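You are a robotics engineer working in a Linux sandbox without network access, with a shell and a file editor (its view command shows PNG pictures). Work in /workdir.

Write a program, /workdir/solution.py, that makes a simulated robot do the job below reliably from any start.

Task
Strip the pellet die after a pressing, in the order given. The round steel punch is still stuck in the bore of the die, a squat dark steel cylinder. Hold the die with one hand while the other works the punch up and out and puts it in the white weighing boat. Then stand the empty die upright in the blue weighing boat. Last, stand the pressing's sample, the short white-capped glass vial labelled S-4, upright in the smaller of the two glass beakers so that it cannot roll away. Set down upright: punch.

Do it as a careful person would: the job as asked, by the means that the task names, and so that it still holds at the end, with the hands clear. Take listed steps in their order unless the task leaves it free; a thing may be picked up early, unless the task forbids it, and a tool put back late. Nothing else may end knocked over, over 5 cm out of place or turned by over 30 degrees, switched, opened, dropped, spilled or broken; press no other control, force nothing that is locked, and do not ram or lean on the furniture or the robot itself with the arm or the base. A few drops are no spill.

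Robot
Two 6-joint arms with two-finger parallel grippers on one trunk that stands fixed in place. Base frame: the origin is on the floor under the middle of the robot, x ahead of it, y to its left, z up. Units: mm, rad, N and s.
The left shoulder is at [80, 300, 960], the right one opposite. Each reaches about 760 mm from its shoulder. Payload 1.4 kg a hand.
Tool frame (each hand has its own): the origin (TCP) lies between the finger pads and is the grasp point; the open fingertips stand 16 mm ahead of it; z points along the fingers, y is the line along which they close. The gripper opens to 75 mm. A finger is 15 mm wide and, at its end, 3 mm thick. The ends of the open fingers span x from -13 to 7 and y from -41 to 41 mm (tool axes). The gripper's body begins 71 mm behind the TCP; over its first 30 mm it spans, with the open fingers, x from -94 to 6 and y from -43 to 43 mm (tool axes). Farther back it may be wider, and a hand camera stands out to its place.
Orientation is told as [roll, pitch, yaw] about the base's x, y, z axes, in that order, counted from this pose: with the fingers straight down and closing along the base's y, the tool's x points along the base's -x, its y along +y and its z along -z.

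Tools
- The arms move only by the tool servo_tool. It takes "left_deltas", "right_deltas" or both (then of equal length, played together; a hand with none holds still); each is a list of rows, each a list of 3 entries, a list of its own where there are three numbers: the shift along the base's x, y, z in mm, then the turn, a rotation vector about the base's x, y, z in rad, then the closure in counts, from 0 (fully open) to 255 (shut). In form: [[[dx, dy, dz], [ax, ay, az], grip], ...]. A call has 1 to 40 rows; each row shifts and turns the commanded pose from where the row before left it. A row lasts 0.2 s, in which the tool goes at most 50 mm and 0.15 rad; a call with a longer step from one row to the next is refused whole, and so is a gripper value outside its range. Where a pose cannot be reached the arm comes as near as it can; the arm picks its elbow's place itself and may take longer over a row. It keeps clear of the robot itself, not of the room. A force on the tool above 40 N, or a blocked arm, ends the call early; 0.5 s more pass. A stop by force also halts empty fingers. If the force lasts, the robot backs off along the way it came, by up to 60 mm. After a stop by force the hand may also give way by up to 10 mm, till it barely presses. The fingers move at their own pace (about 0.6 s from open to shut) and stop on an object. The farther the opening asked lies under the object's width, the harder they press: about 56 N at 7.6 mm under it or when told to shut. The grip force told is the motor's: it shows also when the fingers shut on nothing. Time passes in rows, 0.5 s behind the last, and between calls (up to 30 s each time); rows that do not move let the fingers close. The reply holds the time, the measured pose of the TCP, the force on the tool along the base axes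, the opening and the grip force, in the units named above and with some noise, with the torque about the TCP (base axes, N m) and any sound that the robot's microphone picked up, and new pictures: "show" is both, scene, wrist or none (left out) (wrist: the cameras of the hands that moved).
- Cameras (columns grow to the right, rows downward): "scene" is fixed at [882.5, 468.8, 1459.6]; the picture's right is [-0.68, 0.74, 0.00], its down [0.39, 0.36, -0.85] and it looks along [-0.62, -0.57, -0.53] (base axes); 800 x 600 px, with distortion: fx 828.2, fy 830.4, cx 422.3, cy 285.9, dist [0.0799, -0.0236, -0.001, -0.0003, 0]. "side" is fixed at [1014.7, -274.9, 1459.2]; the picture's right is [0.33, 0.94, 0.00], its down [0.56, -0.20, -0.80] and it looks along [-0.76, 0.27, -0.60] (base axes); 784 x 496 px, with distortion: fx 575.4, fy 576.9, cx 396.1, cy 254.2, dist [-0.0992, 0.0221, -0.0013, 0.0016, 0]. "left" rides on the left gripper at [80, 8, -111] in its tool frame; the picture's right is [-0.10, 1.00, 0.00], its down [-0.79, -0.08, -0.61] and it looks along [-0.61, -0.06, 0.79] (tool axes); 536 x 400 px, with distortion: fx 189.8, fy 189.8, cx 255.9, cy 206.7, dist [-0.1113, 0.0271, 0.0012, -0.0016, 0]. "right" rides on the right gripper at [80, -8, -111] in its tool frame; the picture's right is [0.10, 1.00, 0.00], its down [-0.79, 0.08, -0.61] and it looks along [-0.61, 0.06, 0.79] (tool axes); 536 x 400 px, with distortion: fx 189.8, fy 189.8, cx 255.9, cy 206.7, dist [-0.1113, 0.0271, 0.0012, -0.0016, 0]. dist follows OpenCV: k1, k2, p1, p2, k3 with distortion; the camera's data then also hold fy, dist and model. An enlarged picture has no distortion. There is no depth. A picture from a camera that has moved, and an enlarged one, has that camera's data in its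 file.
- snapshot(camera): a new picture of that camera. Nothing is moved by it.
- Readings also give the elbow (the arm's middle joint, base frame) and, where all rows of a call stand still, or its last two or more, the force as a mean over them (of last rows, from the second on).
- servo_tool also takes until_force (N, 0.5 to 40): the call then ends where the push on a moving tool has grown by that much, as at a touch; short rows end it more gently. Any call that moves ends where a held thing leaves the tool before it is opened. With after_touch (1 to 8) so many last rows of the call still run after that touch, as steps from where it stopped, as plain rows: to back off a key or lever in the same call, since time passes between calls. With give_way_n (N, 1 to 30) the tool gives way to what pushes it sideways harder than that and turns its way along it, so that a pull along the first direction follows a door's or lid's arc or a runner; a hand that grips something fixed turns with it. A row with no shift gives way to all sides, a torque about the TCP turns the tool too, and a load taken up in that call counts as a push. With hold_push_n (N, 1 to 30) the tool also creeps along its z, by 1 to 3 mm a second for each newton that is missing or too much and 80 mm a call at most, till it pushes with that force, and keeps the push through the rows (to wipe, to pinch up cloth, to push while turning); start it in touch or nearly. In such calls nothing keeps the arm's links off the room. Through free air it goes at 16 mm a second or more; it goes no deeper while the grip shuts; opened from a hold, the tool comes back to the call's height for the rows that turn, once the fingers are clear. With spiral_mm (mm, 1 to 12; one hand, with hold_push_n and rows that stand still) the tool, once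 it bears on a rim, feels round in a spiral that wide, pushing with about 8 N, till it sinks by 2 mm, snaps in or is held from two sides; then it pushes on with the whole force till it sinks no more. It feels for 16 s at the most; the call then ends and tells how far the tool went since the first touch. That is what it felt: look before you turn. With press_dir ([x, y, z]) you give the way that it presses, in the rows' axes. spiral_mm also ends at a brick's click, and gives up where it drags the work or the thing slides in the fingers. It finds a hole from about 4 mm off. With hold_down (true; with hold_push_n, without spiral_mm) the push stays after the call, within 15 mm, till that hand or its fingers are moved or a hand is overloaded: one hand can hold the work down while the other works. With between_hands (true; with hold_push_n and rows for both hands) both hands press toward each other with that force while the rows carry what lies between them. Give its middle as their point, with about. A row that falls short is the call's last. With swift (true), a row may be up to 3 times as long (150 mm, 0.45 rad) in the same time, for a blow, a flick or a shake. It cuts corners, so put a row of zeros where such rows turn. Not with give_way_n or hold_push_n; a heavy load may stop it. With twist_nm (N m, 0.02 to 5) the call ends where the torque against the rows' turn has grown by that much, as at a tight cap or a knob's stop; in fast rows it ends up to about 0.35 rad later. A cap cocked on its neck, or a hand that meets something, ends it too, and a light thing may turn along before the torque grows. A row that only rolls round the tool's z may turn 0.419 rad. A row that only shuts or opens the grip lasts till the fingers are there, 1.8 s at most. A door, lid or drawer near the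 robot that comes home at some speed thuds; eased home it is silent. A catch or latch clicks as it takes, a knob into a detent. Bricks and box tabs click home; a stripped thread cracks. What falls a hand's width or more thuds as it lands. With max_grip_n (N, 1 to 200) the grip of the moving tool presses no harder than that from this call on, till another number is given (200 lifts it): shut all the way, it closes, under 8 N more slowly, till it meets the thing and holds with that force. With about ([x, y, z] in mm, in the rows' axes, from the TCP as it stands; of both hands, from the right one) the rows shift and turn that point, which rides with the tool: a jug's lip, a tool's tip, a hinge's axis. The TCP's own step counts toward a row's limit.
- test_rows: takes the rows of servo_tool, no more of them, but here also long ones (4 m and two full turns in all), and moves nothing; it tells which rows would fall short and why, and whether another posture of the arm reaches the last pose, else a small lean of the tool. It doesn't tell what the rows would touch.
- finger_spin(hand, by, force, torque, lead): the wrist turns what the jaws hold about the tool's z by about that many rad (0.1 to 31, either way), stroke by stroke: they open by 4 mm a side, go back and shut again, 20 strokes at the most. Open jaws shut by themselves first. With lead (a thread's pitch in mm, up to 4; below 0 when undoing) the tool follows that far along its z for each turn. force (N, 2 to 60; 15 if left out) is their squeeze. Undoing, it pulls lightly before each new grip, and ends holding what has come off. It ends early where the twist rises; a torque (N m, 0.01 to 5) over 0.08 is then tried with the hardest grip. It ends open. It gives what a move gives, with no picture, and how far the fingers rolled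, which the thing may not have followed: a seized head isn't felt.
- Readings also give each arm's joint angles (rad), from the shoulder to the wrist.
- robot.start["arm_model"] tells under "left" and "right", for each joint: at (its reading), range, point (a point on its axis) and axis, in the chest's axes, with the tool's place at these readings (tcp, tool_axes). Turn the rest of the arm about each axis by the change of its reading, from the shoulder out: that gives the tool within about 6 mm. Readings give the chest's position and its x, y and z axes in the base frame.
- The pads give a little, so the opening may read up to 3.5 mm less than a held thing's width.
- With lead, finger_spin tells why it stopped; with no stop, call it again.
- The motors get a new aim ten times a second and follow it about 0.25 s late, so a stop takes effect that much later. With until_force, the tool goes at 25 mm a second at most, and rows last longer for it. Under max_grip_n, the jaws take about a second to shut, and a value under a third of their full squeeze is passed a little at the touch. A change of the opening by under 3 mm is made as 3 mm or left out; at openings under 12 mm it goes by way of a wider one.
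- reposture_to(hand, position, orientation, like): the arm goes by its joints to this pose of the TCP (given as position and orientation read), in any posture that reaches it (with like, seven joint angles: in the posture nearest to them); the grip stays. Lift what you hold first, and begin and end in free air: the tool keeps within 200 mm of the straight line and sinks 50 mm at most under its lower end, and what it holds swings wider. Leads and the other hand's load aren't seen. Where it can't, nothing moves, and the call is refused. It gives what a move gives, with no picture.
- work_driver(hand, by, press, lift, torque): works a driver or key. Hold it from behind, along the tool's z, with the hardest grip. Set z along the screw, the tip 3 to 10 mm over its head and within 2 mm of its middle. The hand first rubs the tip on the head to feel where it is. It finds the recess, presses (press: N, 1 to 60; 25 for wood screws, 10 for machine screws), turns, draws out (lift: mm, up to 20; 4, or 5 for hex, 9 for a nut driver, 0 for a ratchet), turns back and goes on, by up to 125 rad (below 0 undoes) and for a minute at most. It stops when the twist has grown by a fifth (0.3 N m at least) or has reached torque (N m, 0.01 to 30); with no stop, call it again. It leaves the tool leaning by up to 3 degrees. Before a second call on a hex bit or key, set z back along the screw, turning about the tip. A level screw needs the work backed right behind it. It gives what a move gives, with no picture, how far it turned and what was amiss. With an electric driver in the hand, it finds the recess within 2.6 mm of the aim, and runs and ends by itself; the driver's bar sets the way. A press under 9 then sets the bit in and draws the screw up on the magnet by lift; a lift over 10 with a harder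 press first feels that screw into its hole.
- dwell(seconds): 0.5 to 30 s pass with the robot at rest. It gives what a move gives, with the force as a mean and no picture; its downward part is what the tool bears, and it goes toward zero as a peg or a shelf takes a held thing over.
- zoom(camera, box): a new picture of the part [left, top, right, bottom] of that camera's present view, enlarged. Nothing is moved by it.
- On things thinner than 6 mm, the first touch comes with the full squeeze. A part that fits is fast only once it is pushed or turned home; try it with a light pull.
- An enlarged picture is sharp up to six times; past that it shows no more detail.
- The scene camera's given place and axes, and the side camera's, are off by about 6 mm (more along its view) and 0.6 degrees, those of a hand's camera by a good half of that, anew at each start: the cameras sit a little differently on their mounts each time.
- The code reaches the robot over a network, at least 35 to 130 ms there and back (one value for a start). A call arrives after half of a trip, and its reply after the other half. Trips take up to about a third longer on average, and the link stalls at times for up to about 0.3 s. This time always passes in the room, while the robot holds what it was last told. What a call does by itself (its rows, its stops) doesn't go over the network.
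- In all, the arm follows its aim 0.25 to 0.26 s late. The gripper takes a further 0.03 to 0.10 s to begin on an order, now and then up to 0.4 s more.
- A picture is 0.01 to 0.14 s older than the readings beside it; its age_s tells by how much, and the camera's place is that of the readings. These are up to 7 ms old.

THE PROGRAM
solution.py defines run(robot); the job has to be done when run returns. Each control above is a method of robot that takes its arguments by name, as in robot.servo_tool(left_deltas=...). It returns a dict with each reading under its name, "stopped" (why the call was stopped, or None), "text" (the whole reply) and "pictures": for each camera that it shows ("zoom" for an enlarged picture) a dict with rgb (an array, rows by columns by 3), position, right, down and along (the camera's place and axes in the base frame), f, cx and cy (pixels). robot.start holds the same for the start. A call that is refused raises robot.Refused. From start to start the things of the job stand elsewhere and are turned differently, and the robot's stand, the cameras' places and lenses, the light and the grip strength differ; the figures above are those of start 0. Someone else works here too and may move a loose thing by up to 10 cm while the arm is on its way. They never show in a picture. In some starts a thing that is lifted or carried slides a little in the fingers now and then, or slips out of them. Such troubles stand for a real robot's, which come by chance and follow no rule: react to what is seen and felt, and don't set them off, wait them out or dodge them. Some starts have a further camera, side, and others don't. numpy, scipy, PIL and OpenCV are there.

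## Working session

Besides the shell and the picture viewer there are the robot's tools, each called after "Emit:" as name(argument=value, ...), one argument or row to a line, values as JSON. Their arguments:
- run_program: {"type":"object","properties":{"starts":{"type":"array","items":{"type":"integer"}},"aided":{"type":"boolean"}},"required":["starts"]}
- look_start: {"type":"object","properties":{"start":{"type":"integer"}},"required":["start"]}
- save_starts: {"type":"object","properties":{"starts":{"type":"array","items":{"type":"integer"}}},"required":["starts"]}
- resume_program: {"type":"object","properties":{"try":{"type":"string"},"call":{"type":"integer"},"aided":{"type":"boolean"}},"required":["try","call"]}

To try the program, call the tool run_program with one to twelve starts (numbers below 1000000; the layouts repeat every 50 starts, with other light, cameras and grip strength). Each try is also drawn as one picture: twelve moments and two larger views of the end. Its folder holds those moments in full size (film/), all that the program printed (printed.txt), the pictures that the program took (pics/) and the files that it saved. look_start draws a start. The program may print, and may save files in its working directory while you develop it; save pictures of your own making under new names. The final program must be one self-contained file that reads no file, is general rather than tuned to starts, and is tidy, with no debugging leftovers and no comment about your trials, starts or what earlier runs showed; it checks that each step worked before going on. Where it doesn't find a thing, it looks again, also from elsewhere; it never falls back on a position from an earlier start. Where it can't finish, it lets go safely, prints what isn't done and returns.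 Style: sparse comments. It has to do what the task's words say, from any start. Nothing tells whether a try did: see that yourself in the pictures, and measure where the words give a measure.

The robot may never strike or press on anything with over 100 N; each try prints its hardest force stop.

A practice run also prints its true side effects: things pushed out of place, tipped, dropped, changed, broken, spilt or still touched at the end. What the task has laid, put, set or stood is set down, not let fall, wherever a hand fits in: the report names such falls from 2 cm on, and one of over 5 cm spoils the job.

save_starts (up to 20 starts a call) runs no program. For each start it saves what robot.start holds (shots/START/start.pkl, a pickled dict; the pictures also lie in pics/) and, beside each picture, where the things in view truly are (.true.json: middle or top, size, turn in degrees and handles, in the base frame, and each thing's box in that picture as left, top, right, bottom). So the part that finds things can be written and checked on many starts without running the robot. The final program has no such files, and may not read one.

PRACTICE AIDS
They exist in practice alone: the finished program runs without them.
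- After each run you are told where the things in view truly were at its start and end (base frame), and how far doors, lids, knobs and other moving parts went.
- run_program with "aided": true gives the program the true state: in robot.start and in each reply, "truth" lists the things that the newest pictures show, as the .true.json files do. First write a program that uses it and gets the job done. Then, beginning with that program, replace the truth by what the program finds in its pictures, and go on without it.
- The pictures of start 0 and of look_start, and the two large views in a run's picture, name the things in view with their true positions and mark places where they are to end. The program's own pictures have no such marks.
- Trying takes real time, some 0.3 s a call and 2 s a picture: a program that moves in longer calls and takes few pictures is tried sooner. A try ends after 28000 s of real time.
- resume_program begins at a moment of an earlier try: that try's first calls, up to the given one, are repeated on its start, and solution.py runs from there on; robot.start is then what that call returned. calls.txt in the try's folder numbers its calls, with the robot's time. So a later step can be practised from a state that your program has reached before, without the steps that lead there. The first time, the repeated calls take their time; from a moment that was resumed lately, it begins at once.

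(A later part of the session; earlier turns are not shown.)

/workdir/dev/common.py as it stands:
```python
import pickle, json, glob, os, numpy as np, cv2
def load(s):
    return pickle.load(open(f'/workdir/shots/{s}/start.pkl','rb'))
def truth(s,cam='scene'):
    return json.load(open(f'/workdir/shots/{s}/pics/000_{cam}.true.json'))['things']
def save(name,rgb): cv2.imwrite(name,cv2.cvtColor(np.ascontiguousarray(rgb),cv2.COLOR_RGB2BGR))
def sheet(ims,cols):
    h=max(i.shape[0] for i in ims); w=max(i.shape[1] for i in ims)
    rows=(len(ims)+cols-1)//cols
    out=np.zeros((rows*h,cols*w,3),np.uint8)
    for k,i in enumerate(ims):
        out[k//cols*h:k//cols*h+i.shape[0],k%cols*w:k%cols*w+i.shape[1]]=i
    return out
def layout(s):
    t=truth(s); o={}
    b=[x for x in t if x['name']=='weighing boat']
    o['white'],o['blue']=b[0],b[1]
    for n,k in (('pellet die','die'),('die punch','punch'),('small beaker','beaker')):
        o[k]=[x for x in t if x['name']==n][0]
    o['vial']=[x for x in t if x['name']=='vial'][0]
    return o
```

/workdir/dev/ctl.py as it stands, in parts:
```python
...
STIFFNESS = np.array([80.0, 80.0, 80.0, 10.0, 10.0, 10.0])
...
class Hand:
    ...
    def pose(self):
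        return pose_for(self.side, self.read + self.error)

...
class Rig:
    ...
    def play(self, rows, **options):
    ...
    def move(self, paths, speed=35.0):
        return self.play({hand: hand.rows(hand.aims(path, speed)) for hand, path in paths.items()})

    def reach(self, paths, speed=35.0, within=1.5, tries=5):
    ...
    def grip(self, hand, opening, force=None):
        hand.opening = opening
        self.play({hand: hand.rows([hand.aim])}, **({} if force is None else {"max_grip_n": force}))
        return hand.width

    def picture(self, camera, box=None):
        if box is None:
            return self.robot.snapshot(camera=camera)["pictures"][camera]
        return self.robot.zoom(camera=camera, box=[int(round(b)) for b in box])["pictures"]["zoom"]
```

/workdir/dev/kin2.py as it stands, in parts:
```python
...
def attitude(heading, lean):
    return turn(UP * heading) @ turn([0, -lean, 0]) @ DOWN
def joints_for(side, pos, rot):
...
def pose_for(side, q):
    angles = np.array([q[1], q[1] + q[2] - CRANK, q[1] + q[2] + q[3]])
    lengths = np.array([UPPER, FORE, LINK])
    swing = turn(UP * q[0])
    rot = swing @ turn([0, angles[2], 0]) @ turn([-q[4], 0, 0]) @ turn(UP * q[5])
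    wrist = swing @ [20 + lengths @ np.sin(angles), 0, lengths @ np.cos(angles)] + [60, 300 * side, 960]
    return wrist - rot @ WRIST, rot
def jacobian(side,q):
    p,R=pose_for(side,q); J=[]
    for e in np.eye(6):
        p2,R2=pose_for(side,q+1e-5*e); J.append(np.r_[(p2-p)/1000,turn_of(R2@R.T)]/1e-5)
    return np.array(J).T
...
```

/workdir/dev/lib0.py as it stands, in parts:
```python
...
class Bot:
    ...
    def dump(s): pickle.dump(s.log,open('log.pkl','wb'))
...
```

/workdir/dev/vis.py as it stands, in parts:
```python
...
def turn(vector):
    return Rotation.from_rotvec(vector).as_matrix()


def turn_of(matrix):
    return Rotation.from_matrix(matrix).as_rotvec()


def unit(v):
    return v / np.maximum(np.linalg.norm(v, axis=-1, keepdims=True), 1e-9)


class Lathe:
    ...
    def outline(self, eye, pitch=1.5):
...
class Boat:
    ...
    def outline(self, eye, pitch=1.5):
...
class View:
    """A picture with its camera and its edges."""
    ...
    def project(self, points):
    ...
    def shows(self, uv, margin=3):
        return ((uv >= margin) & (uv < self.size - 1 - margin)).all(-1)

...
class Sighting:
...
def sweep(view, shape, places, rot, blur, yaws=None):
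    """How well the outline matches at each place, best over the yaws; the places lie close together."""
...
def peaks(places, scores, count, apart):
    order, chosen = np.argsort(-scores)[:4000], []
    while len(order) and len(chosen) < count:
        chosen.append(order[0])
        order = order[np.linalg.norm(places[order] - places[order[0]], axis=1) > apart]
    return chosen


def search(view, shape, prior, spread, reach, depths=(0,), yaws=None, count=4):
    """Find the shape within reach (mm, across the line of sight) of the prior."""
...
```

View /workdir/dev/a.png

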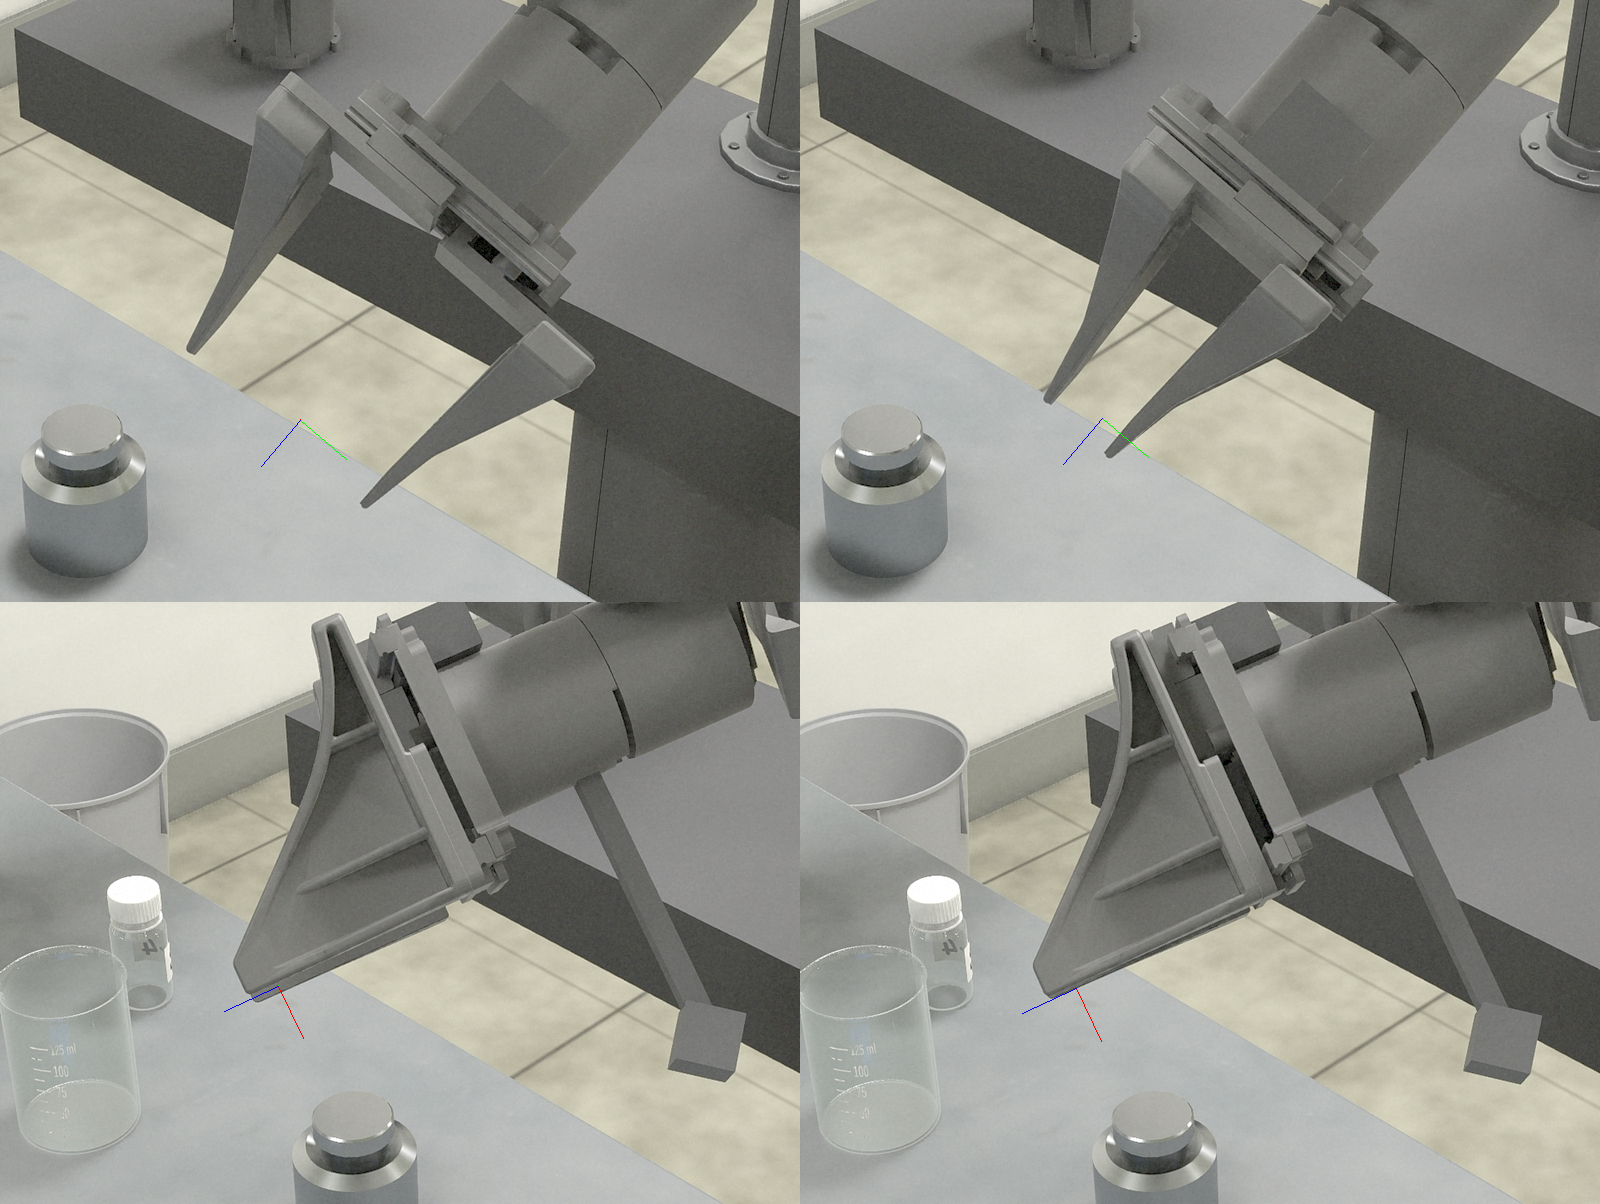

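```bash
cd /workdir/dev; cat > eye.py <<'E'
from ctl import *
D = np.radians
HAND_SPREAD = np.array([15, 15, 15, .06, .06, .1])


def tool_camera(hand, picture):
    pos, rot = pose_for(hand.side, hand.read)
    view = View(picture)
    hand.lens, hand.cam_pos, hand.cam_axes = picture, rot.T @ (view.eye - pos), view.axes @ rot


def hand_view(hand, picture=None):
    if picture is not None:
        view = View(picture)
        rot = view.axes.T @ hand.cam_axes
        hand.read = joints_for(hand.side, view.eye - rot @ hand.cam_pos, rot)
    else:
        view = View(hand.lens)
    pos, rot = hand.pose
    view.eye, view.axes = pos + rot @ (hand.cam_pos + hand.mount), hand.cam_axes @ rot.T
    return view


def box_round(view, point, radius):
    size = view.size
    half = np.clip(radius * view.focal[0] / np.linalg.norm(point - view.eye), size[1] / 12, size[1] / 2 - 1) * size / size[1]
    centre = np.clip(view.project(point), half, size - half)
    return np.r_[centre - half, centre + half]


def close_up(rig, hand, point, radius):
    return hand_view(hand, rig.picture(hand.name, box_round(hand_view(hand), point, radius)))


def learn(hand, seen, place):
    """Correct the joint errors so that the sighted thing stands upright on the bench near that place."""
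    moved = np.linalg.norm(hand.read - hand.looked_at)
    hand.looked_at = hand.read.copy()
    hand.doubt += np.diag(np.square(np.array([1, 1, 1, 3, 3, 3]) * (0.001 + 0.005 * min(moved, 1.0))))
    pos, rot = hand.pose
    j = jacobian(hand.side, hand.read + hand.error)
    h = np.r_[1000 * j[:3] + np.cross(j[3:].T, seen.pos - pos).T, j[3:5]]
    miss = np.r_[place - seen.pos, np.cross(seen.rot[:, 2], UP)[:2]]
    far = 12.0 if np.linalg.norm(miss[:2]) < 35 else 300.0
    gain = hand.doubt @ h.T @ np.linalg.inv(h @ hand.doubt @ h.T + np.diag(np.square([far, far, 0.7, 0.012, 0.012])))
    hand.error = hand.error + gain @ miss
    hand.doubt = hand.doubt - gain @ h @ hand.doubt
    new_pos, new_rot = hand.pose
    change = new_rot @ rot.T
    return Sighting(new_pos + change @ (seen.pos - pos), change @ seen.rot, seen.score)


def overlay(view, shape, s, text=''):
    im = view.rgb.copy()
    local, _ = shape.outline(s.rot.T @ (view.eye - s.pos), pitch=2.0)
    for u in view.project(s.pos + local @ s.rot.T):
        cv2.circle(im, (int(round(u[0])), int(round(u[1]))), 1, (255, 0, 0), -1)
    cv2.putText(im, f'{text} {s.score:.2f}', (5, 20), 0, 0.6, (255, 255, 0), 2)
    return im


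def grasp_pose(base, heading, lean, height, past):
    """The hand's pose with the middle of its fingertips that high and that far past the thing's axis."""
    rot = attitude(heading, lean)
    return base + [past * np.cos(heading), past * np.sin(heading), height] - rot @ [-1, 0, 16], rot
E
cd ..; cat > solution.py <<'E'
import sys; sys.path.insert(0,'/workdir/dev')
from eye import *
from common import save,sheet
import pickle
np.set_printoptions(precision=1,suppress=True,linewidth=200)
def run(robot):
    rig=Rig(robot); L,R=rig.hands; ims=[]; big=[]
    for h in rig.hands: tool_camera(h,robot.start['pictures'][h.name])
    die=np.array([t for t in robot.start['truth'] if t['name']=='pellet die'][0]['middle'],float); die[2]=BENCH
    sv=View(robot.start['pictures']['scene']); dv=View(robot.start['pictures']['side'])
    def shot():
        big.append(rig.picture('side',box_round(dv,die+[0,0,70],130))['rgb'])
    rig.move({h:[(h.pose[0]+[0,0,100],attitude(0,D(10)))] for h in rig.hands})
    rig.move({h:[(np.array([340,330*h.side,1060.]),attitude(0,D(40)))] for h in rig.hands})
    G={R:(D(65),D(57),26,3),L:(D(-92),D(63),53,5)}
    P={}
    def look(h,place):
        v=close_up(rig,h,place+[0,0,30],60)
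        s=search(v,LOADED,Sighting(place,np.eye(3)),HAND_SPREAD,30,(-12,0,12)); ims.append(overlay(v,LOADED,s,h.name))
        s2=learn(h,s,die); print(h.name,round(s.score,2),s.pos,'->',s2.pos,'tilt',np.degrees(s.rot[:2,2]),'err',np.degrees(h.error))
        return np.r_[s2.pos[:2],BENCH]
    def off(T,back,up,h): return (T[0]+[-back*np.cos(G[h][0]),-back*np.sin(G[h][0]),up],T[1])
    rig.reach({h:[off(grasp_pose(die,*G[h]),60,110,h)] for h in G},within=4)
    for h in (L,R): P[h]=look(h,die)
    L.opening=56
    for h in (L,R):
        rig.reach({h:[off(grasp_pose(P[h],*G[h]),30,45,h)]},within=3); P[h]=look(h,P[h])
    rig.reach({L:[off(grasp_pose(P[L],*G[L]),5,12,L)]},speed=15); P[L]=look(L,P[L])
    rig.reach({L:[grasp_pose(P[L],*G[L])]},speed=8,within=1)
    print('L grip',rig.grip(L,0)); shot()
    rig.reach({R:[off(grasp_pose(P[R],*G[R]),15,8,R)]},speed=15); P[R]=look(R,P[R])
    rig.reach({R:[grasp_pose(P[R],*G[R])]},speed=8,within=1)
    print('R grip',rig.grip(R,0)); shot()
    T0={h:h.pose for h in G}; A0={h:h.aim.copy() for h in G}
    for f in np.arange(1.5,31,1.5):
        rows={h:h.rows([A0[h]+jacobian(h.side,h.read)[:3].T@[0,0,f*h.side]/STIFFNESS]) for h in G}
        ok=rig.play(rows)
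        print(f,*[np.r_[h.pose[0]-T0[h][0],np.degrees(turn_of(h.pose[1]@T0[h][1].T)),rig.reply[h.name+'_force']] for h in (L,R)])
        if f%6==0: shot()
        if not ok or L.pose[0][2]-T0[L][0][2]>45: break
    shot()
    save('w.png',sheet(ims,3)); save('s.png',sheet(big,2))
    pickle.dump(rig.log,open('log.pkl','wb'))
E
python - <<'E'
import json; print(json.load(open('/workdir/shots/0/pics/000_scene.true.json'))['things'][:2])
E
```

```text
[{'name': 'pellet die', 'centre': [450.0, -50.0, 880.0], 'size': [52.0, 52.0, 40.0], 'yaw': -90.0, 'tilt': 0, 'foot_top_z': [860.0, 900.0], 'box': [311, 380, 362, 439]}, {'name': 'die punch', 'centre': [450.0, -50.0, 893.0], 'size': [34.0, 34.0, 51.0], 'yaw': -90.0, 'tilt': 0, 'foot_top_z': [868.0, 919.0], 'box': [319, 369, 352, 402]}]
```

Emit:
run_program(
  starts=[0],
  aided=true,
)

```text
start 0: the program crashed; ended at 0 s after 0 calls; force stops 0; side effects: none; picture: runs/008_start0/film.png
truly, at the start (base frame, mm): pellet die middle [450.0, -50.0, 880.0], turned -90.0 degrees; die punch middle [450.0, -50.0, 893.0], turned -90.0 degrees; weighing boat middle [457.0, 146.0, 870.0], turned 62.0 degrees; weighing boat middle [577.0, -89.0, 870.0], turned -108.0 degrees; vial middle [410.0, -250.0, 890.0], turned -90.0 degrees; small beaker middle [490.0, -196.0, 898.0], turned 132.0 degrees; vial cap middle [410.0, -250.0, 917.0], turned -90.0 degrees; tall vial middle [650.0, 400.0, 908.0], turned -90.0 degrees; vial cap middle [650.0, 400.0, 953.0], turned -90.0 degrees; teaspoon middle [640.0, 180.0, 867.0], turned -86.0 degrees; stirring rod middle [630.0, -400.0, 863.0], turned -88.0 degrees; tall vial middle [650.0, 577.0, 911.0], turned -80.0 degrees; vial cap middle [650.0, 577.0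, 956.0], turned -80.0 degrees; balance tare button middle [752.0, 150.0, 917.0], slid to -0.0 (shut 0.0, open 2.0); vial middle [650.0, 608.0, 893.0], turned -88.0 degrees; vial cap middle [650.0, 608.0, 920.0], turned -88.0 degrees
truly, at the end (base frame, mm): pellet die middle [450.0, -50.0, 880.0], turned -90.0 degrees; die punch middle [450.0, -50.0, 893.0], turned -90.0 degrees; weighing boat middle [457.0, 146.0, 870.0], turned 62.0 degrees; weighing boat middle [577.0, -89.0, 870.0], turned -108.0 degrees; vial middle [410.0, -250.0, 890.0], turned -90.0 degrees; small beaker middle [490.0, -196.0, 898.0], turned 132.0 degrees; vial cap middle [410.0, -250.0, 917.0], turned -90.0 degrees; tall vial middle [650.0, 400.0, 908.0], turned -90.0 degrees; vial cap middle [650.0, 400.0, 953.0], turned -90.0 degrees; teaspoon middle [640.0, 180.0, 867.0], turned -86.0 degrees; stirring rod middle [630.0, -400.0, 863.0], turned -88.0 degrees; tall vial middle [650.0, 577.0, 911.0], turned -80.0 degrees; vial cap middle [650.0, 577.0, 956.0], turned -80.0 degrees; balance tare button middle [752.0, 150.0, 917.0], slid to -0.0 (shut 0.0, open 2.0); vial middle [650.0, 608.0, 893.0], turned -88.0 degrees; vial cap middle [650.0, 608.0, 920.0], turned -88.0 degrees
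truly, parts that move: balance tare button slides from 0 (shut) to 2 (open) mm: -0 at the start, -0 to -0 on the way, -0 at the end
Traceback (most recent call last):
  File "solution.py", line 9, in run
    die=np.array([t for t in robot.start['truth'] if t['name']=='pellet die'][0]['middle'],float); die[2]=BENCH
                 ~~~~~~~~~~~~~~~~~~~~~~~~~~~~~~~~~~~~~~~~~~~~~~~~~~~~~~~~~~~~~~~^^^^^^^^^^
KeyError: 'middle'
```

```bash
cd /workdir; sed -i "s/\['middle'\]/['centre']/" solution.py
```

```text
(no output)
```

Emit:
run_program(
  starts=[0],
  aided=true,
)

```text
start 0: the program ran to its end; ended at 29 s after 36 calls; force stops 0; side effects: die is still touched; punch is still touched; picture: runs/009_start0/film.png
truly, at the start (base frame, mm): pellet die middle [450.0, -50.0, 880.0], turned -90.0 degrees; die punch middle [450.0, -50.0, 893.0], turned -90.0 degrees; weighing boat middle [457.0, 146.0, 870.0], turned 62.0 degrees; weighing boat middle [577.0, -89.0, 870.0], turned -108.0 degrees; vial middle [410.0, -250.0, 890.0], turned -90.0 degrees; small beaker middle [490.0, -196.0, 898.0], turned 132.0 degrees; vial cap middle [410.0, -250.0, 917.0], turned -90.0 degrees; tall vial middle [650.0, 400.0, 908.0], turned -90.0 degrees; vial cap middle [650.0, 400.0, 953.0], turned -90.0 degrees; teaspoon middle [640.0, 180.0, 867.0], turned -86.0 degrees; stirring rod middle [630.0, -400.0, 863.0], turned -88.0 degrees; tall vial middle [650.0, 577.0, 911.0], turned -80.0 degrees; vial cap middle [650.0, 577.0, 956.0], turned -80.0 degrees; balance tare button middle [752.0, 150.0, 917.0], slid to -0.0 (shut 0.0, open 2.0); vial middle [650.0, 608.0, 893.0], turned -88.0 degrees; vial cap middle [650.0, 608.0, 920.0], turned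 -88.0 degrees
truly, at the end (base frame, mm): pellet die middle [451.0, -51.0, 880.0], turned -90.0 degrees; die punch middle [459.0, -61.0, 945.0], turned -92.0 degrees; weighing boat middle [457.0, 146.0, 870.0], turned 62.0 degrees; weighing boat middle [577.0, -89.0, 870.0], turned -108.0 degrees; vial middle [410.0, -250.0, 890.0], turned -90.0 degrees; small beaker middle [490.0, -196.0, 898.0], turned 132.0 degrees; vial cap middle [410.0, -250.0, 917.0], turned -90.0 degrees; teaspoon middle [640.0, 180.0, 867.0], turned -86.0 degrees; balance tare button middle [752.0, 150.0, 917.0], slid to -0.0 (shut 0.0, open 2.0); large beaker middle [820.0, -10.0, 907.0], turned -90.0 degrees; stirring rod middle [630.0, -400.0, 863.0], turned -88.0 degrees
truly, parts that move: balance tare button slides from 0 (shut) to 2 (open) mm: -0 at the start, -0 to -0 on the way, -0 at the end; pellet press power button slides from 0 (shut) to 2 (open) mm: -0 at the start, -0 to -0 on the way, -0 at the end; pellet press release button slides from 0 (shut) to 2 (open) mm: -0 at the start, -0 to -0 on the way, -0 at the end
left 0.73 [443.5 -52.9 861.1] -> [452.6 -54.4 860.2] tilt [ 2.1 -0.6] err [ 0.1  0.2  0.2 -1.  -0.1  1.6]
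right 0.69 [448.2 -47.9 864. ] -> [450.5 -50.9 860.1] tilt [ 0.7 -0.7] err [ 0.   0.2  0.2 -0.2 -0.5 -0.9]
left 0.63 [452.6 -54.9 860.4] -> [452.4 -54.7 860.1] tilt [ 0.1 -0.5] err [ 0.2  0.3  0.3 -1.  -0.4  1.9]
right 0.63 [450.  -51.5 859.3] -> [450.6 -50.8 860. ] tilt [0.4 0.2] err [ 0.1  0.2  0.3 -0.5 -0.4 -1. ]
left 0.61 [451.9 -54.8 860. ] -> [452.1 -54.9 860. ] tilt [ 0.1 -0.8] err [ 0.3  0.3  0.4 -1.2 -0.8  2. ]
L grip 33.1
right 0.62 [449.9 -51.7 860. ] -> [449.9 -51.2 860. ] tilt [0.  0.2] err [ 0.1  0.3  0.3 -0.6 -0.4 -1. ]
R grip 51.5
1.5 [ 0.  -0.2  0.5  0.  -0.  -0.  -5.3  3.1 -1.2] [-0.  -0.4 -0.3 -0.1  0.  -0.1 -1.  -1.1  1.6]
3.0 [ 0.1 -0.4  0.9 -0.1 -0.  -0.  -2.   2.3 -1.8] [-0.1 -0.4 -0.9 -0.3  0.1 -0.2 -2.3 -2.7  2.2]
4.5 [ 0.2 -0.5  1.4 -0.2 -0.1  0.1 -3.3  2.7 -4.2] [-0.2 -0.7 -1.1 -0.3  0.2 -0.1 -1.2 -1.3  4. ]
6.0 [ 0.6 -0.8  1.9 -0.3 -0.2 -0.  -2.9  2.6 -4.6] [ 0.1 -1.2 -1.7 -0.4  0.3 -0.2 -1.  -1.1  7.2]
7.5 [ 0.6 -0.9  2.9 -0.4 -0.2  0.1 -6.1  3.3 -5.9] [-0.2 -0.9 -2.  -0.5  0.3 -0.2  1.4 -2.   7.8]
9.0 [ 0.8 -0.8  4.8 -0.7  0.1  0.1 -1.6  2.4 -5.9] [-0.6 -1.1 -2.6 -0.6  0.4 -0.2 -0.7 -2.8 10.4]
10.5 [ 0.9 -1.2 10.5 -1.3 -0.2  0.1 -4.5  5.  -7.8] [-0.7 -1.6 -3.  -0.7  0.4 -0.2 -3.  -2.3 10.7]
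12.0 [ 1.1 -1.2 16.3 -2.  -0.6 -0.2 -2.2  3.7 -5.7] [-1.4 -2.1 -4.  -0.7  0.7 -0.3 -5.2 -1.5 11. ]
13.5 [ 1.2 -2.3 23.3 -3.  -1.  -0.4 -7.6  6.1 -8.2] [-1.5 -2.2 -4.3 -0.7  0.8 -0.4 -1.2 -2.7 14. ]
15.0 [ 1.4 -4.2 28.5 -3.5 -1.1 -0.9 -6.5  5.8 -8.7] [-1.7 -2.3 -4.8 -0.9  0.9 -0.4 -3.9 -2.2 14.6]
16.5 [ 1.3 -4.3 29.3 -3.8 -1.1 -0.9 -3.   4.4 -7.8] [-1.7 -2.4 -5.2 -0.9  0.9 -0.5 -0.7 -2.5 18.2]
18.0 [  7.8 -13.3  53.3  -7.6  -5.1  -3.1  -1.4   3.1  -6.9] [-1.3 -3.2 -5.8 -0.8  1.  -0.5 -1.  -1.8 19.3]
```

```bash
cd /workdir; python -c "
import cv2
a=cv2.imread('runs/009_start0/s.png'); print(a.shape); cv2.imwrite('dev/a.png',a)"
```

```text
(1503, 1568, 3)
```

View /workdir/dev/a.png

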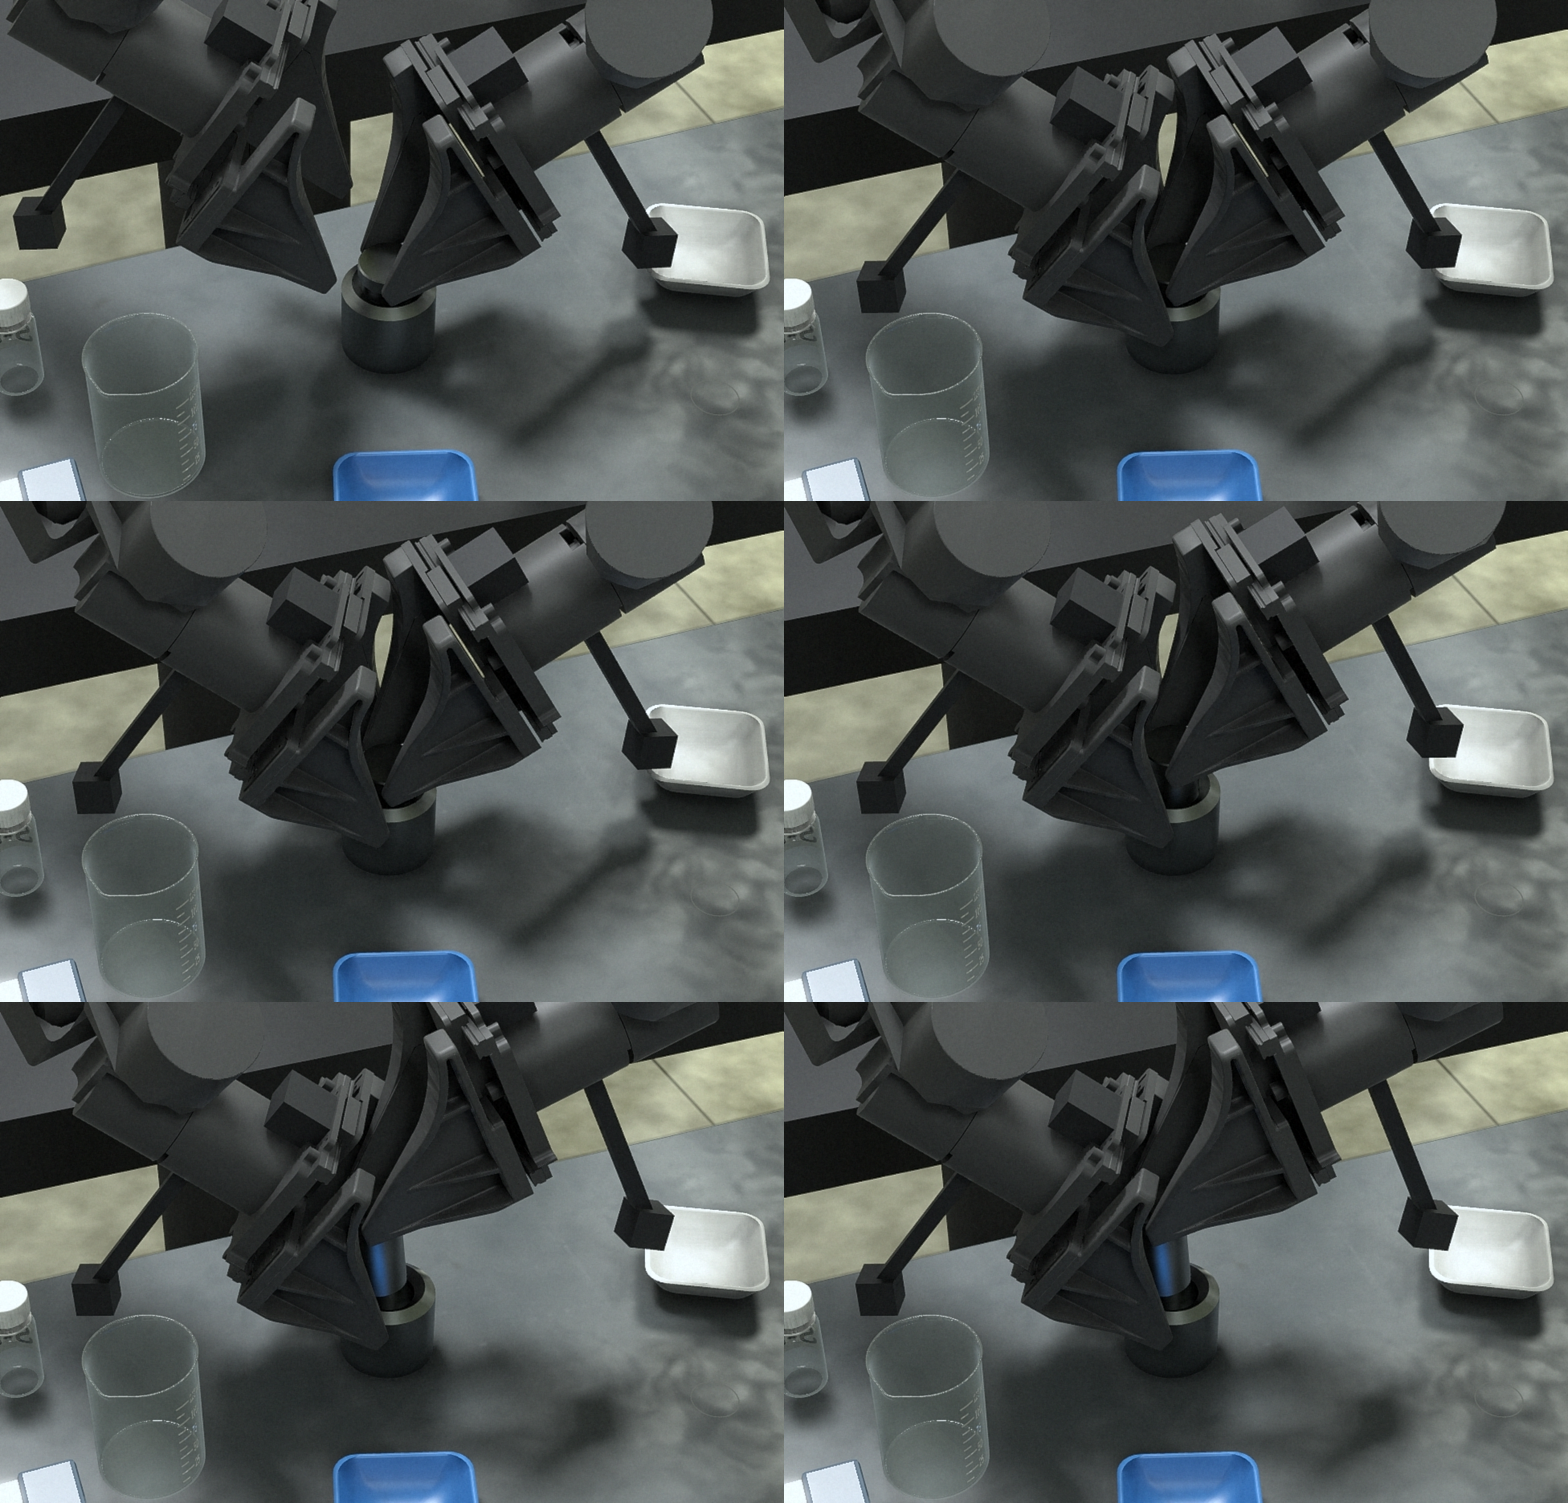

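View /workdir/runs/009_start0/w.png

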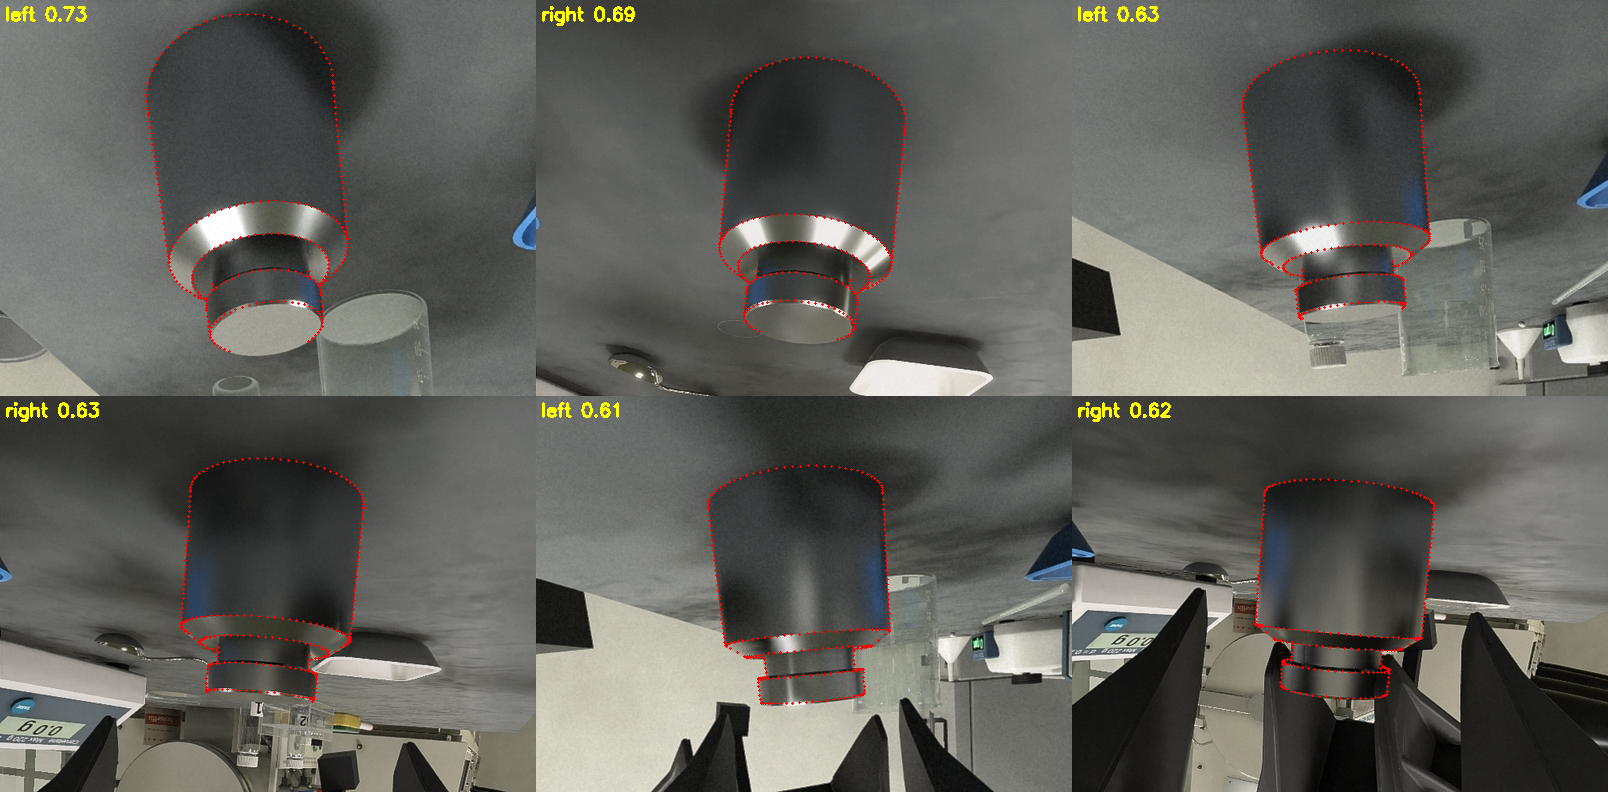

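```bash
cd /workdir/dev; cat > scan.py <<'E'
from eye import *
AREA = np.array([[270.0, -500.0], [770.0, 500.0]])


def scan(view, shape, area=AREA, count=5, rot=np.eye(3), lift=0.0):
    """The likeliest places of the shape in that area of the bench."""
    steps = np.arange(-29, 30, 2.0)
    patch = np.stack(np.meshgrid(steps, steps, [BENCH + lift]), -1).reshape(-1, 3)
    places, scores, yaws = [], [], []
    for x in np.arange(area[0][0] + 30, area[1][0] + 29, 60):
        for y in np.arange(area[0][1] + 30, area[1][1] + 29, 60):
            here = patch + [x, y, 0]
            if view.shows(view.project(here)).any():
                score, yaw = sweep(view, shape, here, rot, 1.0, shape.yaws[::2])
                places.append(here), scores.append(score), yaws.append(yaw)
    if not places:
        return []
    places, scores, yaws = map(np.concatenate, (places, scores, yaws))
    return [Sighting(places[k], turn(UP * yaws[k]) @ rot, scores[k]) for k in peaks(places, scores, count, 25)]
E
cat > t2.py <<'E'
from scan import *
from common import *
import time,sys
for s in range(int(sys.argv[1]),40,2):
    d=load(s); lay=layout(s); line=f'{s:2d}'
    t=time.time()
    for cam in ('scene','side'):
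        v=View(d['pictures'][cam]); line+=' '+cam+':'
        for shape,ks in ((LOADED,['die']),(BOAT,['white','blue']),(VIAL,['vial']),(BEAKER,['beaker'])):
            c=scan(v,shape,count=8)
            hit=lambda q,k: np.linalg.norm(q.pos[:2]-lay[k]['centre'][:2])<32
            other=max([q.score for q in c if not any(hit(q,k) for k in ks)])
            for k in ks:
                r=[i for i,q in enumerate(c) if hit(q,k)]
                line+=f' {k[:2]} '+(f'{r[0]} {c[r[0]].score*100:2.0f}/{other*100:2.0f}' if r else '-------')
    print(line,round(time.time()-t))
E
python t2.py 0 > o0.txt & python t2.py 1 > o1.txt; wait; cat o0.txt o1.txt | sort -n
```

```text
 0 scene: di 0 45/29 wh 0 78/52 bl 1 71/52 vi 0 61/37 be 0 50/37 side: di 0 58/32 wh 0 88/45 bl 1 76/45 vi 0 48/32 be 0 51/39 8
 1 scene: di 0 59/44 wh 1 86/56 bl 0 90/56 vi 0 60/52 be 0 53/42 side: di 0 60/35 wh 1 78/47 bl 0 83/47 vi 1 42/48 be 0 50/41 11
 2 scene: di 0 54/33 wh 1 71/45 bl 0 88/45 vi 0 50/37 be 0 64/33 side: di 0 66/42 wh 1 75/45 bl 0 86/45 vi 0 55/50 be 1 53/56 10
 3 scene: di 0 57/31 wh 2 63/60 bl 0 79/60 vi 0 56/47 be 0 45/35 side: di 0 43/31 wh 5 47/53 bl 0 82/53 vi 1 55/68 be 0 44/40 10
 4 scene: di 0 52/40 wh 1 73/65 bl 0 90/65 vi 1 43/61 be 0 61/42 side: di 0 53/41 wh 0 61/44 bl ------- vi 1 48/50 be 3 36/51 10
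 5 scene: di 0 50/29 wh 0 89/56 bl 1 87/56 vi 1 41/45 be 0 52/38 side: di 0 51/36 wh 1 76/54 bl 0 84/54 vi 7 39/63 be 0 57/42 10
 6 scene: di 0 58/32 wh 1 75/63 bl 0 89/63 vi 0 53/39 be 0 64/35 side: di 0 59/43 wh 1 84/53 bl 0 90/53 vi 2 52/59 be 1 51/55 10
 7 scene: di 0 52/42 wh 1 77/59 bl 0 88/59 vi 0 48/35 be 0 61/31 side: di 0 66/47 wh 1 79/67 bl 0 85/67 vi 0 59/49 be 1 49/59 10
 8 scene: di 0 42/28 wh 2 66/69 bl 0 82/69 vi 0 53/33 be 0 41/30 side: di 0 53/41 wh 0 81/54 bl 1 80/54 vi 0 61/56 be 0 64/46 9
 9 scene: di 0 51/38 wh 1 79/44 bl 0 81/44 vi 0 48/37 be 0 61/38 side: di 0 42/28 wh 0 85/51 bl 1 76/51 vi 1 46/49 be 1 35/40 11
10 scene: di 0 56/34 wh 1 73/41 bl 0 86/41 vi 0 68/49 be 0 55/33 side: di 0 45/35 wh 1 76/49 bl 0 85/49 vi 0 62/60 be 0 52/34 9
11 scene: di 0 56/33 wh 1 68/59 bl 0 88/59 vi 0 50/37 be 0 65/37 side: di 1 46/47 wh 1 68/52 bl 0 86/52 vi 1 55/55 be 0 51/49 11
12 scene: di 0 51/35 wh 0 81/53 bl 1 79/53 vi 0 46/40 be 2 36/39 side: di 0 51/43 wh 7 43/65 bl 0 86/65 vi 0 63/50 be 0 42/40 10
13 scene: di 0 65/35 wh 1 72/54 bl 0 89/54 vi 0 65/45 be 0 61/42 side: di 0 57/54 wh 1 82/49 bl 0 85/49 vi 0 55/49 be 0 58/40 9
14 scene: di 0 54/35 wh 1 74/52 bl 0 90/52 vi 0 66/41 be 0 52/44 side: di 0 40/33 wh 1 80/46 bl 0 84/46 vi 0 58/56 be 0 44/34 10
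15 scene: di 0 54/36 wh 1 67/50 bl 0 88/50 vi 0 65/41 be 1 39/45 side: di 0 46/28 wh 1 79/52 bl 0 87/52 vi 0 44/38 be 0 40/34 9
16 scene: di 0 45/38 wh 1 68/54 bl 0 91/54 vi 1 52/55 be 0 53/43 side: di 2 47/53 wh 7 46/57 bl 0 85/57 vi ------- be ------- 10
17 scene: di 0 57/38 wh 1 75/65 bl 0 91/65 vi 0 44/39 be 1 33/40 side: di 1 52/52 wh 1 76/54 bl 0 84/54 vi 0 52/44 be 0 60/42 10
18 scene: di 0 49/30 wh 1 70/49 bl 0 85/49 vi 0 56/32 be 0 42/33 side: di 0 46/30 wh 1 79/61 bl 0 80/61 vi 0 46/46 be 0 44/37 10
19 scene: di 0 55/36 wh 2 50/46 bl 0 89/46 vi 1 41/43 be 0 54/33 side: di 0 46/33 wh 1 85/53 bl 0 89/53 vi 0 54/41 be 0 52/38 10
20 scene: di 0 49/39 wh 1 82/48 bl 0 91/48 vi 1 46/47 be 0 60/43 side: di 0 48/39 wh 1 77/59 bl 0 87/59 vi 1 48/68 be 0 54/41 11
21 scene: di 0 53/38 wh 0 68/53 bl 2 49/53 vi 0 51/40 be 0 62/38 side: di 0 52/38 wh 0 85/58 bl 1 85/58 vi 0 61/54 be 2 40/44 10
22 scene: di 0 51/30 wh 1 80/50 bl 0 83/50 vi 0 44/33 be 0 55/39 side: di 1 37/43 wh 1 75/51 bl 0 85/51 vi 0 48/33 be 0 45/41 11
23 scene: di 0 62/46 wh 1 82/43 bl 0 82/43 vi 0 57/36 be 0 51/37 side: di 0 55/40 wh 1 59/50 bl 0 88/50 vi 1 42/44 be 0 67/37 9
24 scene: di 0 55/26 wh 1 67/49 bl 0 79/49 vi 0 55/33 be 0 47/33 side: di 0 46/43 wh 1 69/55 bl 0 81/55 vi 5 40/61 be 0 55/44 11
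25 scene: di 0 64/37 wh 2 49/52 bl 0 87/52 vi 0 64/37 be 0 42/41 side: di 0 45/35 wh ------- bl 0 84/51 vi 0 66/60 be 0 49/44 11
26 scene: di 0 51/32 wh 2 61/70 bl 0 80/70 vi 0 51/33 be 0 50/32 side: di 0 58/50 wh 1 74/51 bl 0 84/51 vi 0 53/46 be 0 59/36 10
27 scene: di 0 53/35 wh 1 74/55 bl 0 88/55 vi 1 30/33 be 0 58/40 side: di 0 48/37 wh 0 82/64 bl 1 81/64 vi ------- be 0 56/37 9
28 scene: di 0 59/38 wh ------- bl 0 88/61 vi 3 36/56 be 2 41/49 side: di 0 48/38 wh ------- bl 0 85/47 vi 0 56/45 be 0 55/46 9
29 scene: di 0 55/33 wh 1 65/48 bl 0 83/48 vi 0 45/34 be 0 52/34 side: di 0 45/38 wh 1 79/55 bl 0 83/55 vi 2 39/55 be 0 47/46 10
30 scene: di 0 48/30 wh 1 83/45 bl 0 85/45 vi 0 46/41 be 0 53/37 side: di 0 61/38 wh 0 83/50 bl 1 81/50 vi 0 52/38 be 0 50/47 10
31 scene: di 0 70/42 wh 1 73/47 bl 0 81/47 vi 0 62/40 be 1 52/52 side: di ------- wh 0 89/53 bl 1 80/53 vi 3 35/39 be 0 41/41 9
32 scene: di 0 61/43 wh 1 71/45 bl 0 87/45 vi 0 61/50 be 0 68/40 side: di 0 48/34 wh 1 79/63 bl 0 82/63 vi 0 50/45 be 0 44/38 10
33 scene: di 0 63/30 wh 1 61/59 bl 0 82/59 vi 0 59/43 be 0 49/41 side: di 0 66/44 wh 4 47/62 bl 0 85/62 vi 0 43/40 be 3 40/46 10
34 scene: di 0 51/33 wh 1 72/59 bl 0 77/59 vi 0 49/37 be 0 44/38 side: di 0 37/28 wh 1 79/44 bl 0 81/44 vi ------- be 0 44/32 9
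35 scene: di 0 51/34 wh ------- bl 0 88/50 vi 0 48/40 be 0 54/44 side: di 0 41/38 wh 1 77/42 bl 0 78/42 vi 0 40/38 be 1 41/53 10
36 scene: di 0 63/40 wh 1 73/60 bl 0 85/60 vi 0 64/50 be 1 46/46 side: di 0 53/46 wh 1 70/53 bl 0 77/53 vi 0 52/49 be 6 32/47 9
37 scene: di 0 47/30 wh 1 67/49 bl 0 86/49 vi 0 66/35 be 0 54/34 side: di 0 55/40 wh 1 85/61 bl 0 88/61 vi 0 53/42 be 0 55/48 9
38 scene: di 0 54/27 wh 1 76/58 bl 0 79/58 vi 0 55/35 be 0 48/37 side: di 0 53/31 wh 1 53/44 bl 0 81/44 vi 0 40/39 be 2 32/36 9
39 scene: di 0 58/29 wh 1 74/61 bl 0 78/61 vi 0 50/41 be 0 47/30 side: di 0 49/30 wh 0 84/49 bl 1 81/49 vi 5 34/57 be ------- 10
```

```bash
cd /workdir/dev; cat > t3.py <<'E'
from eye import *
from common import *
np.set_printoptions(precision=1,suppress=True,linewidth=200)
class Fingers:
    yaws=[0.0]
    def __init__(s,edges): s.edges=[np.array(e,float) for e in edges]
    def outline(self,eye,pitch=1.0):
        P,T,self.tags=[],[],[]
        for k,e in enumerate(self.edges):
            for j,(a,b) in enumerate(zip(e,e[1:])):
                for m in ([1,1,1],[1,-1,1]):
                    t=np.arange(0.5*pitch,np.linalg.norm(b-a),pitch)[:,None]
                    P.append((a+t*unit(b-a))*m); T.append(np.tile(unit(b-a)*m,(len(t),1))); self.tags+=[f'{k}{j}{m[1]:+d}']*len(t)
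        self.tags=np.array(self.tags)
        return np.vstack(P),np.vstack(T)
def toolview(pic,st,h):
    p,R=np.array(st[h+'_position']),rpy(st[h+'_orientation'])
    v=View(pic); v.eye=R.T@(v.eye-p); v.axes=v.axes@R; return v
if __name__=='__main__':
    F=Fingers([[(-7,37.5,16),(-47,37.5,-35)],[(5,40.5,16),(6,44.5,-14),(7,55,-42)],[(-7,37.5,16),(-7,40.5,16)]])
    ims=[]
    for s in (1,3,11,17):
        log=pickle.load(open(f'../runs/005_start{s}/log.pkl','rb'))
        for e in log:
            if e['tag']=='fingers':
                v=toolview(e['pic'],e['st'],e['cam'])
                r=search(v,F,Sighting([0,0,0],np.eye(3)),[4,4,4,.005,.005,.005],9,(-4,0,4)); print(s,e['cam'],v.eye,r.pos,r.score)
                im=overlay(v,F,r); ims.append((255*(im/255.)**.6).astype(np.uint8))
    save('a.png',sheet(ims[:6],3))
E
python t3.py
```

```text
1 left [  81.1    7.5 -111.6] [ 2.6  0.6 -3.8] 0.7209718153518001
1 right [  81.    -7.9 -110.7] [ 1.2  1.3 -5.1] 0.7093545462576958
3 left [  80.6    8.9 -111.4] [ 3.3 -2.  -1.3] 0.6370150279149842
3 right [  80.9   -7.3 -110.8] [ 2.3  2.2 -1.7] 0.48941422299859744
11 left [  80.9    7.6 -111.7] [-0.8 -0.1  2.5] 0.6588953292402656
11 right [  81.1   -8.3 -111.2] [ 3.  -1.5 -0.9] 0.6155796037936878
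17 left [  80.1    7.2 -111.1] [ 2.9  1.6 -4.4] 0.7284903707590259
17 right [  80.2   -8.6 -110.7] [ 1.4 -3.5 -1.6] 0.7050137130554033
```

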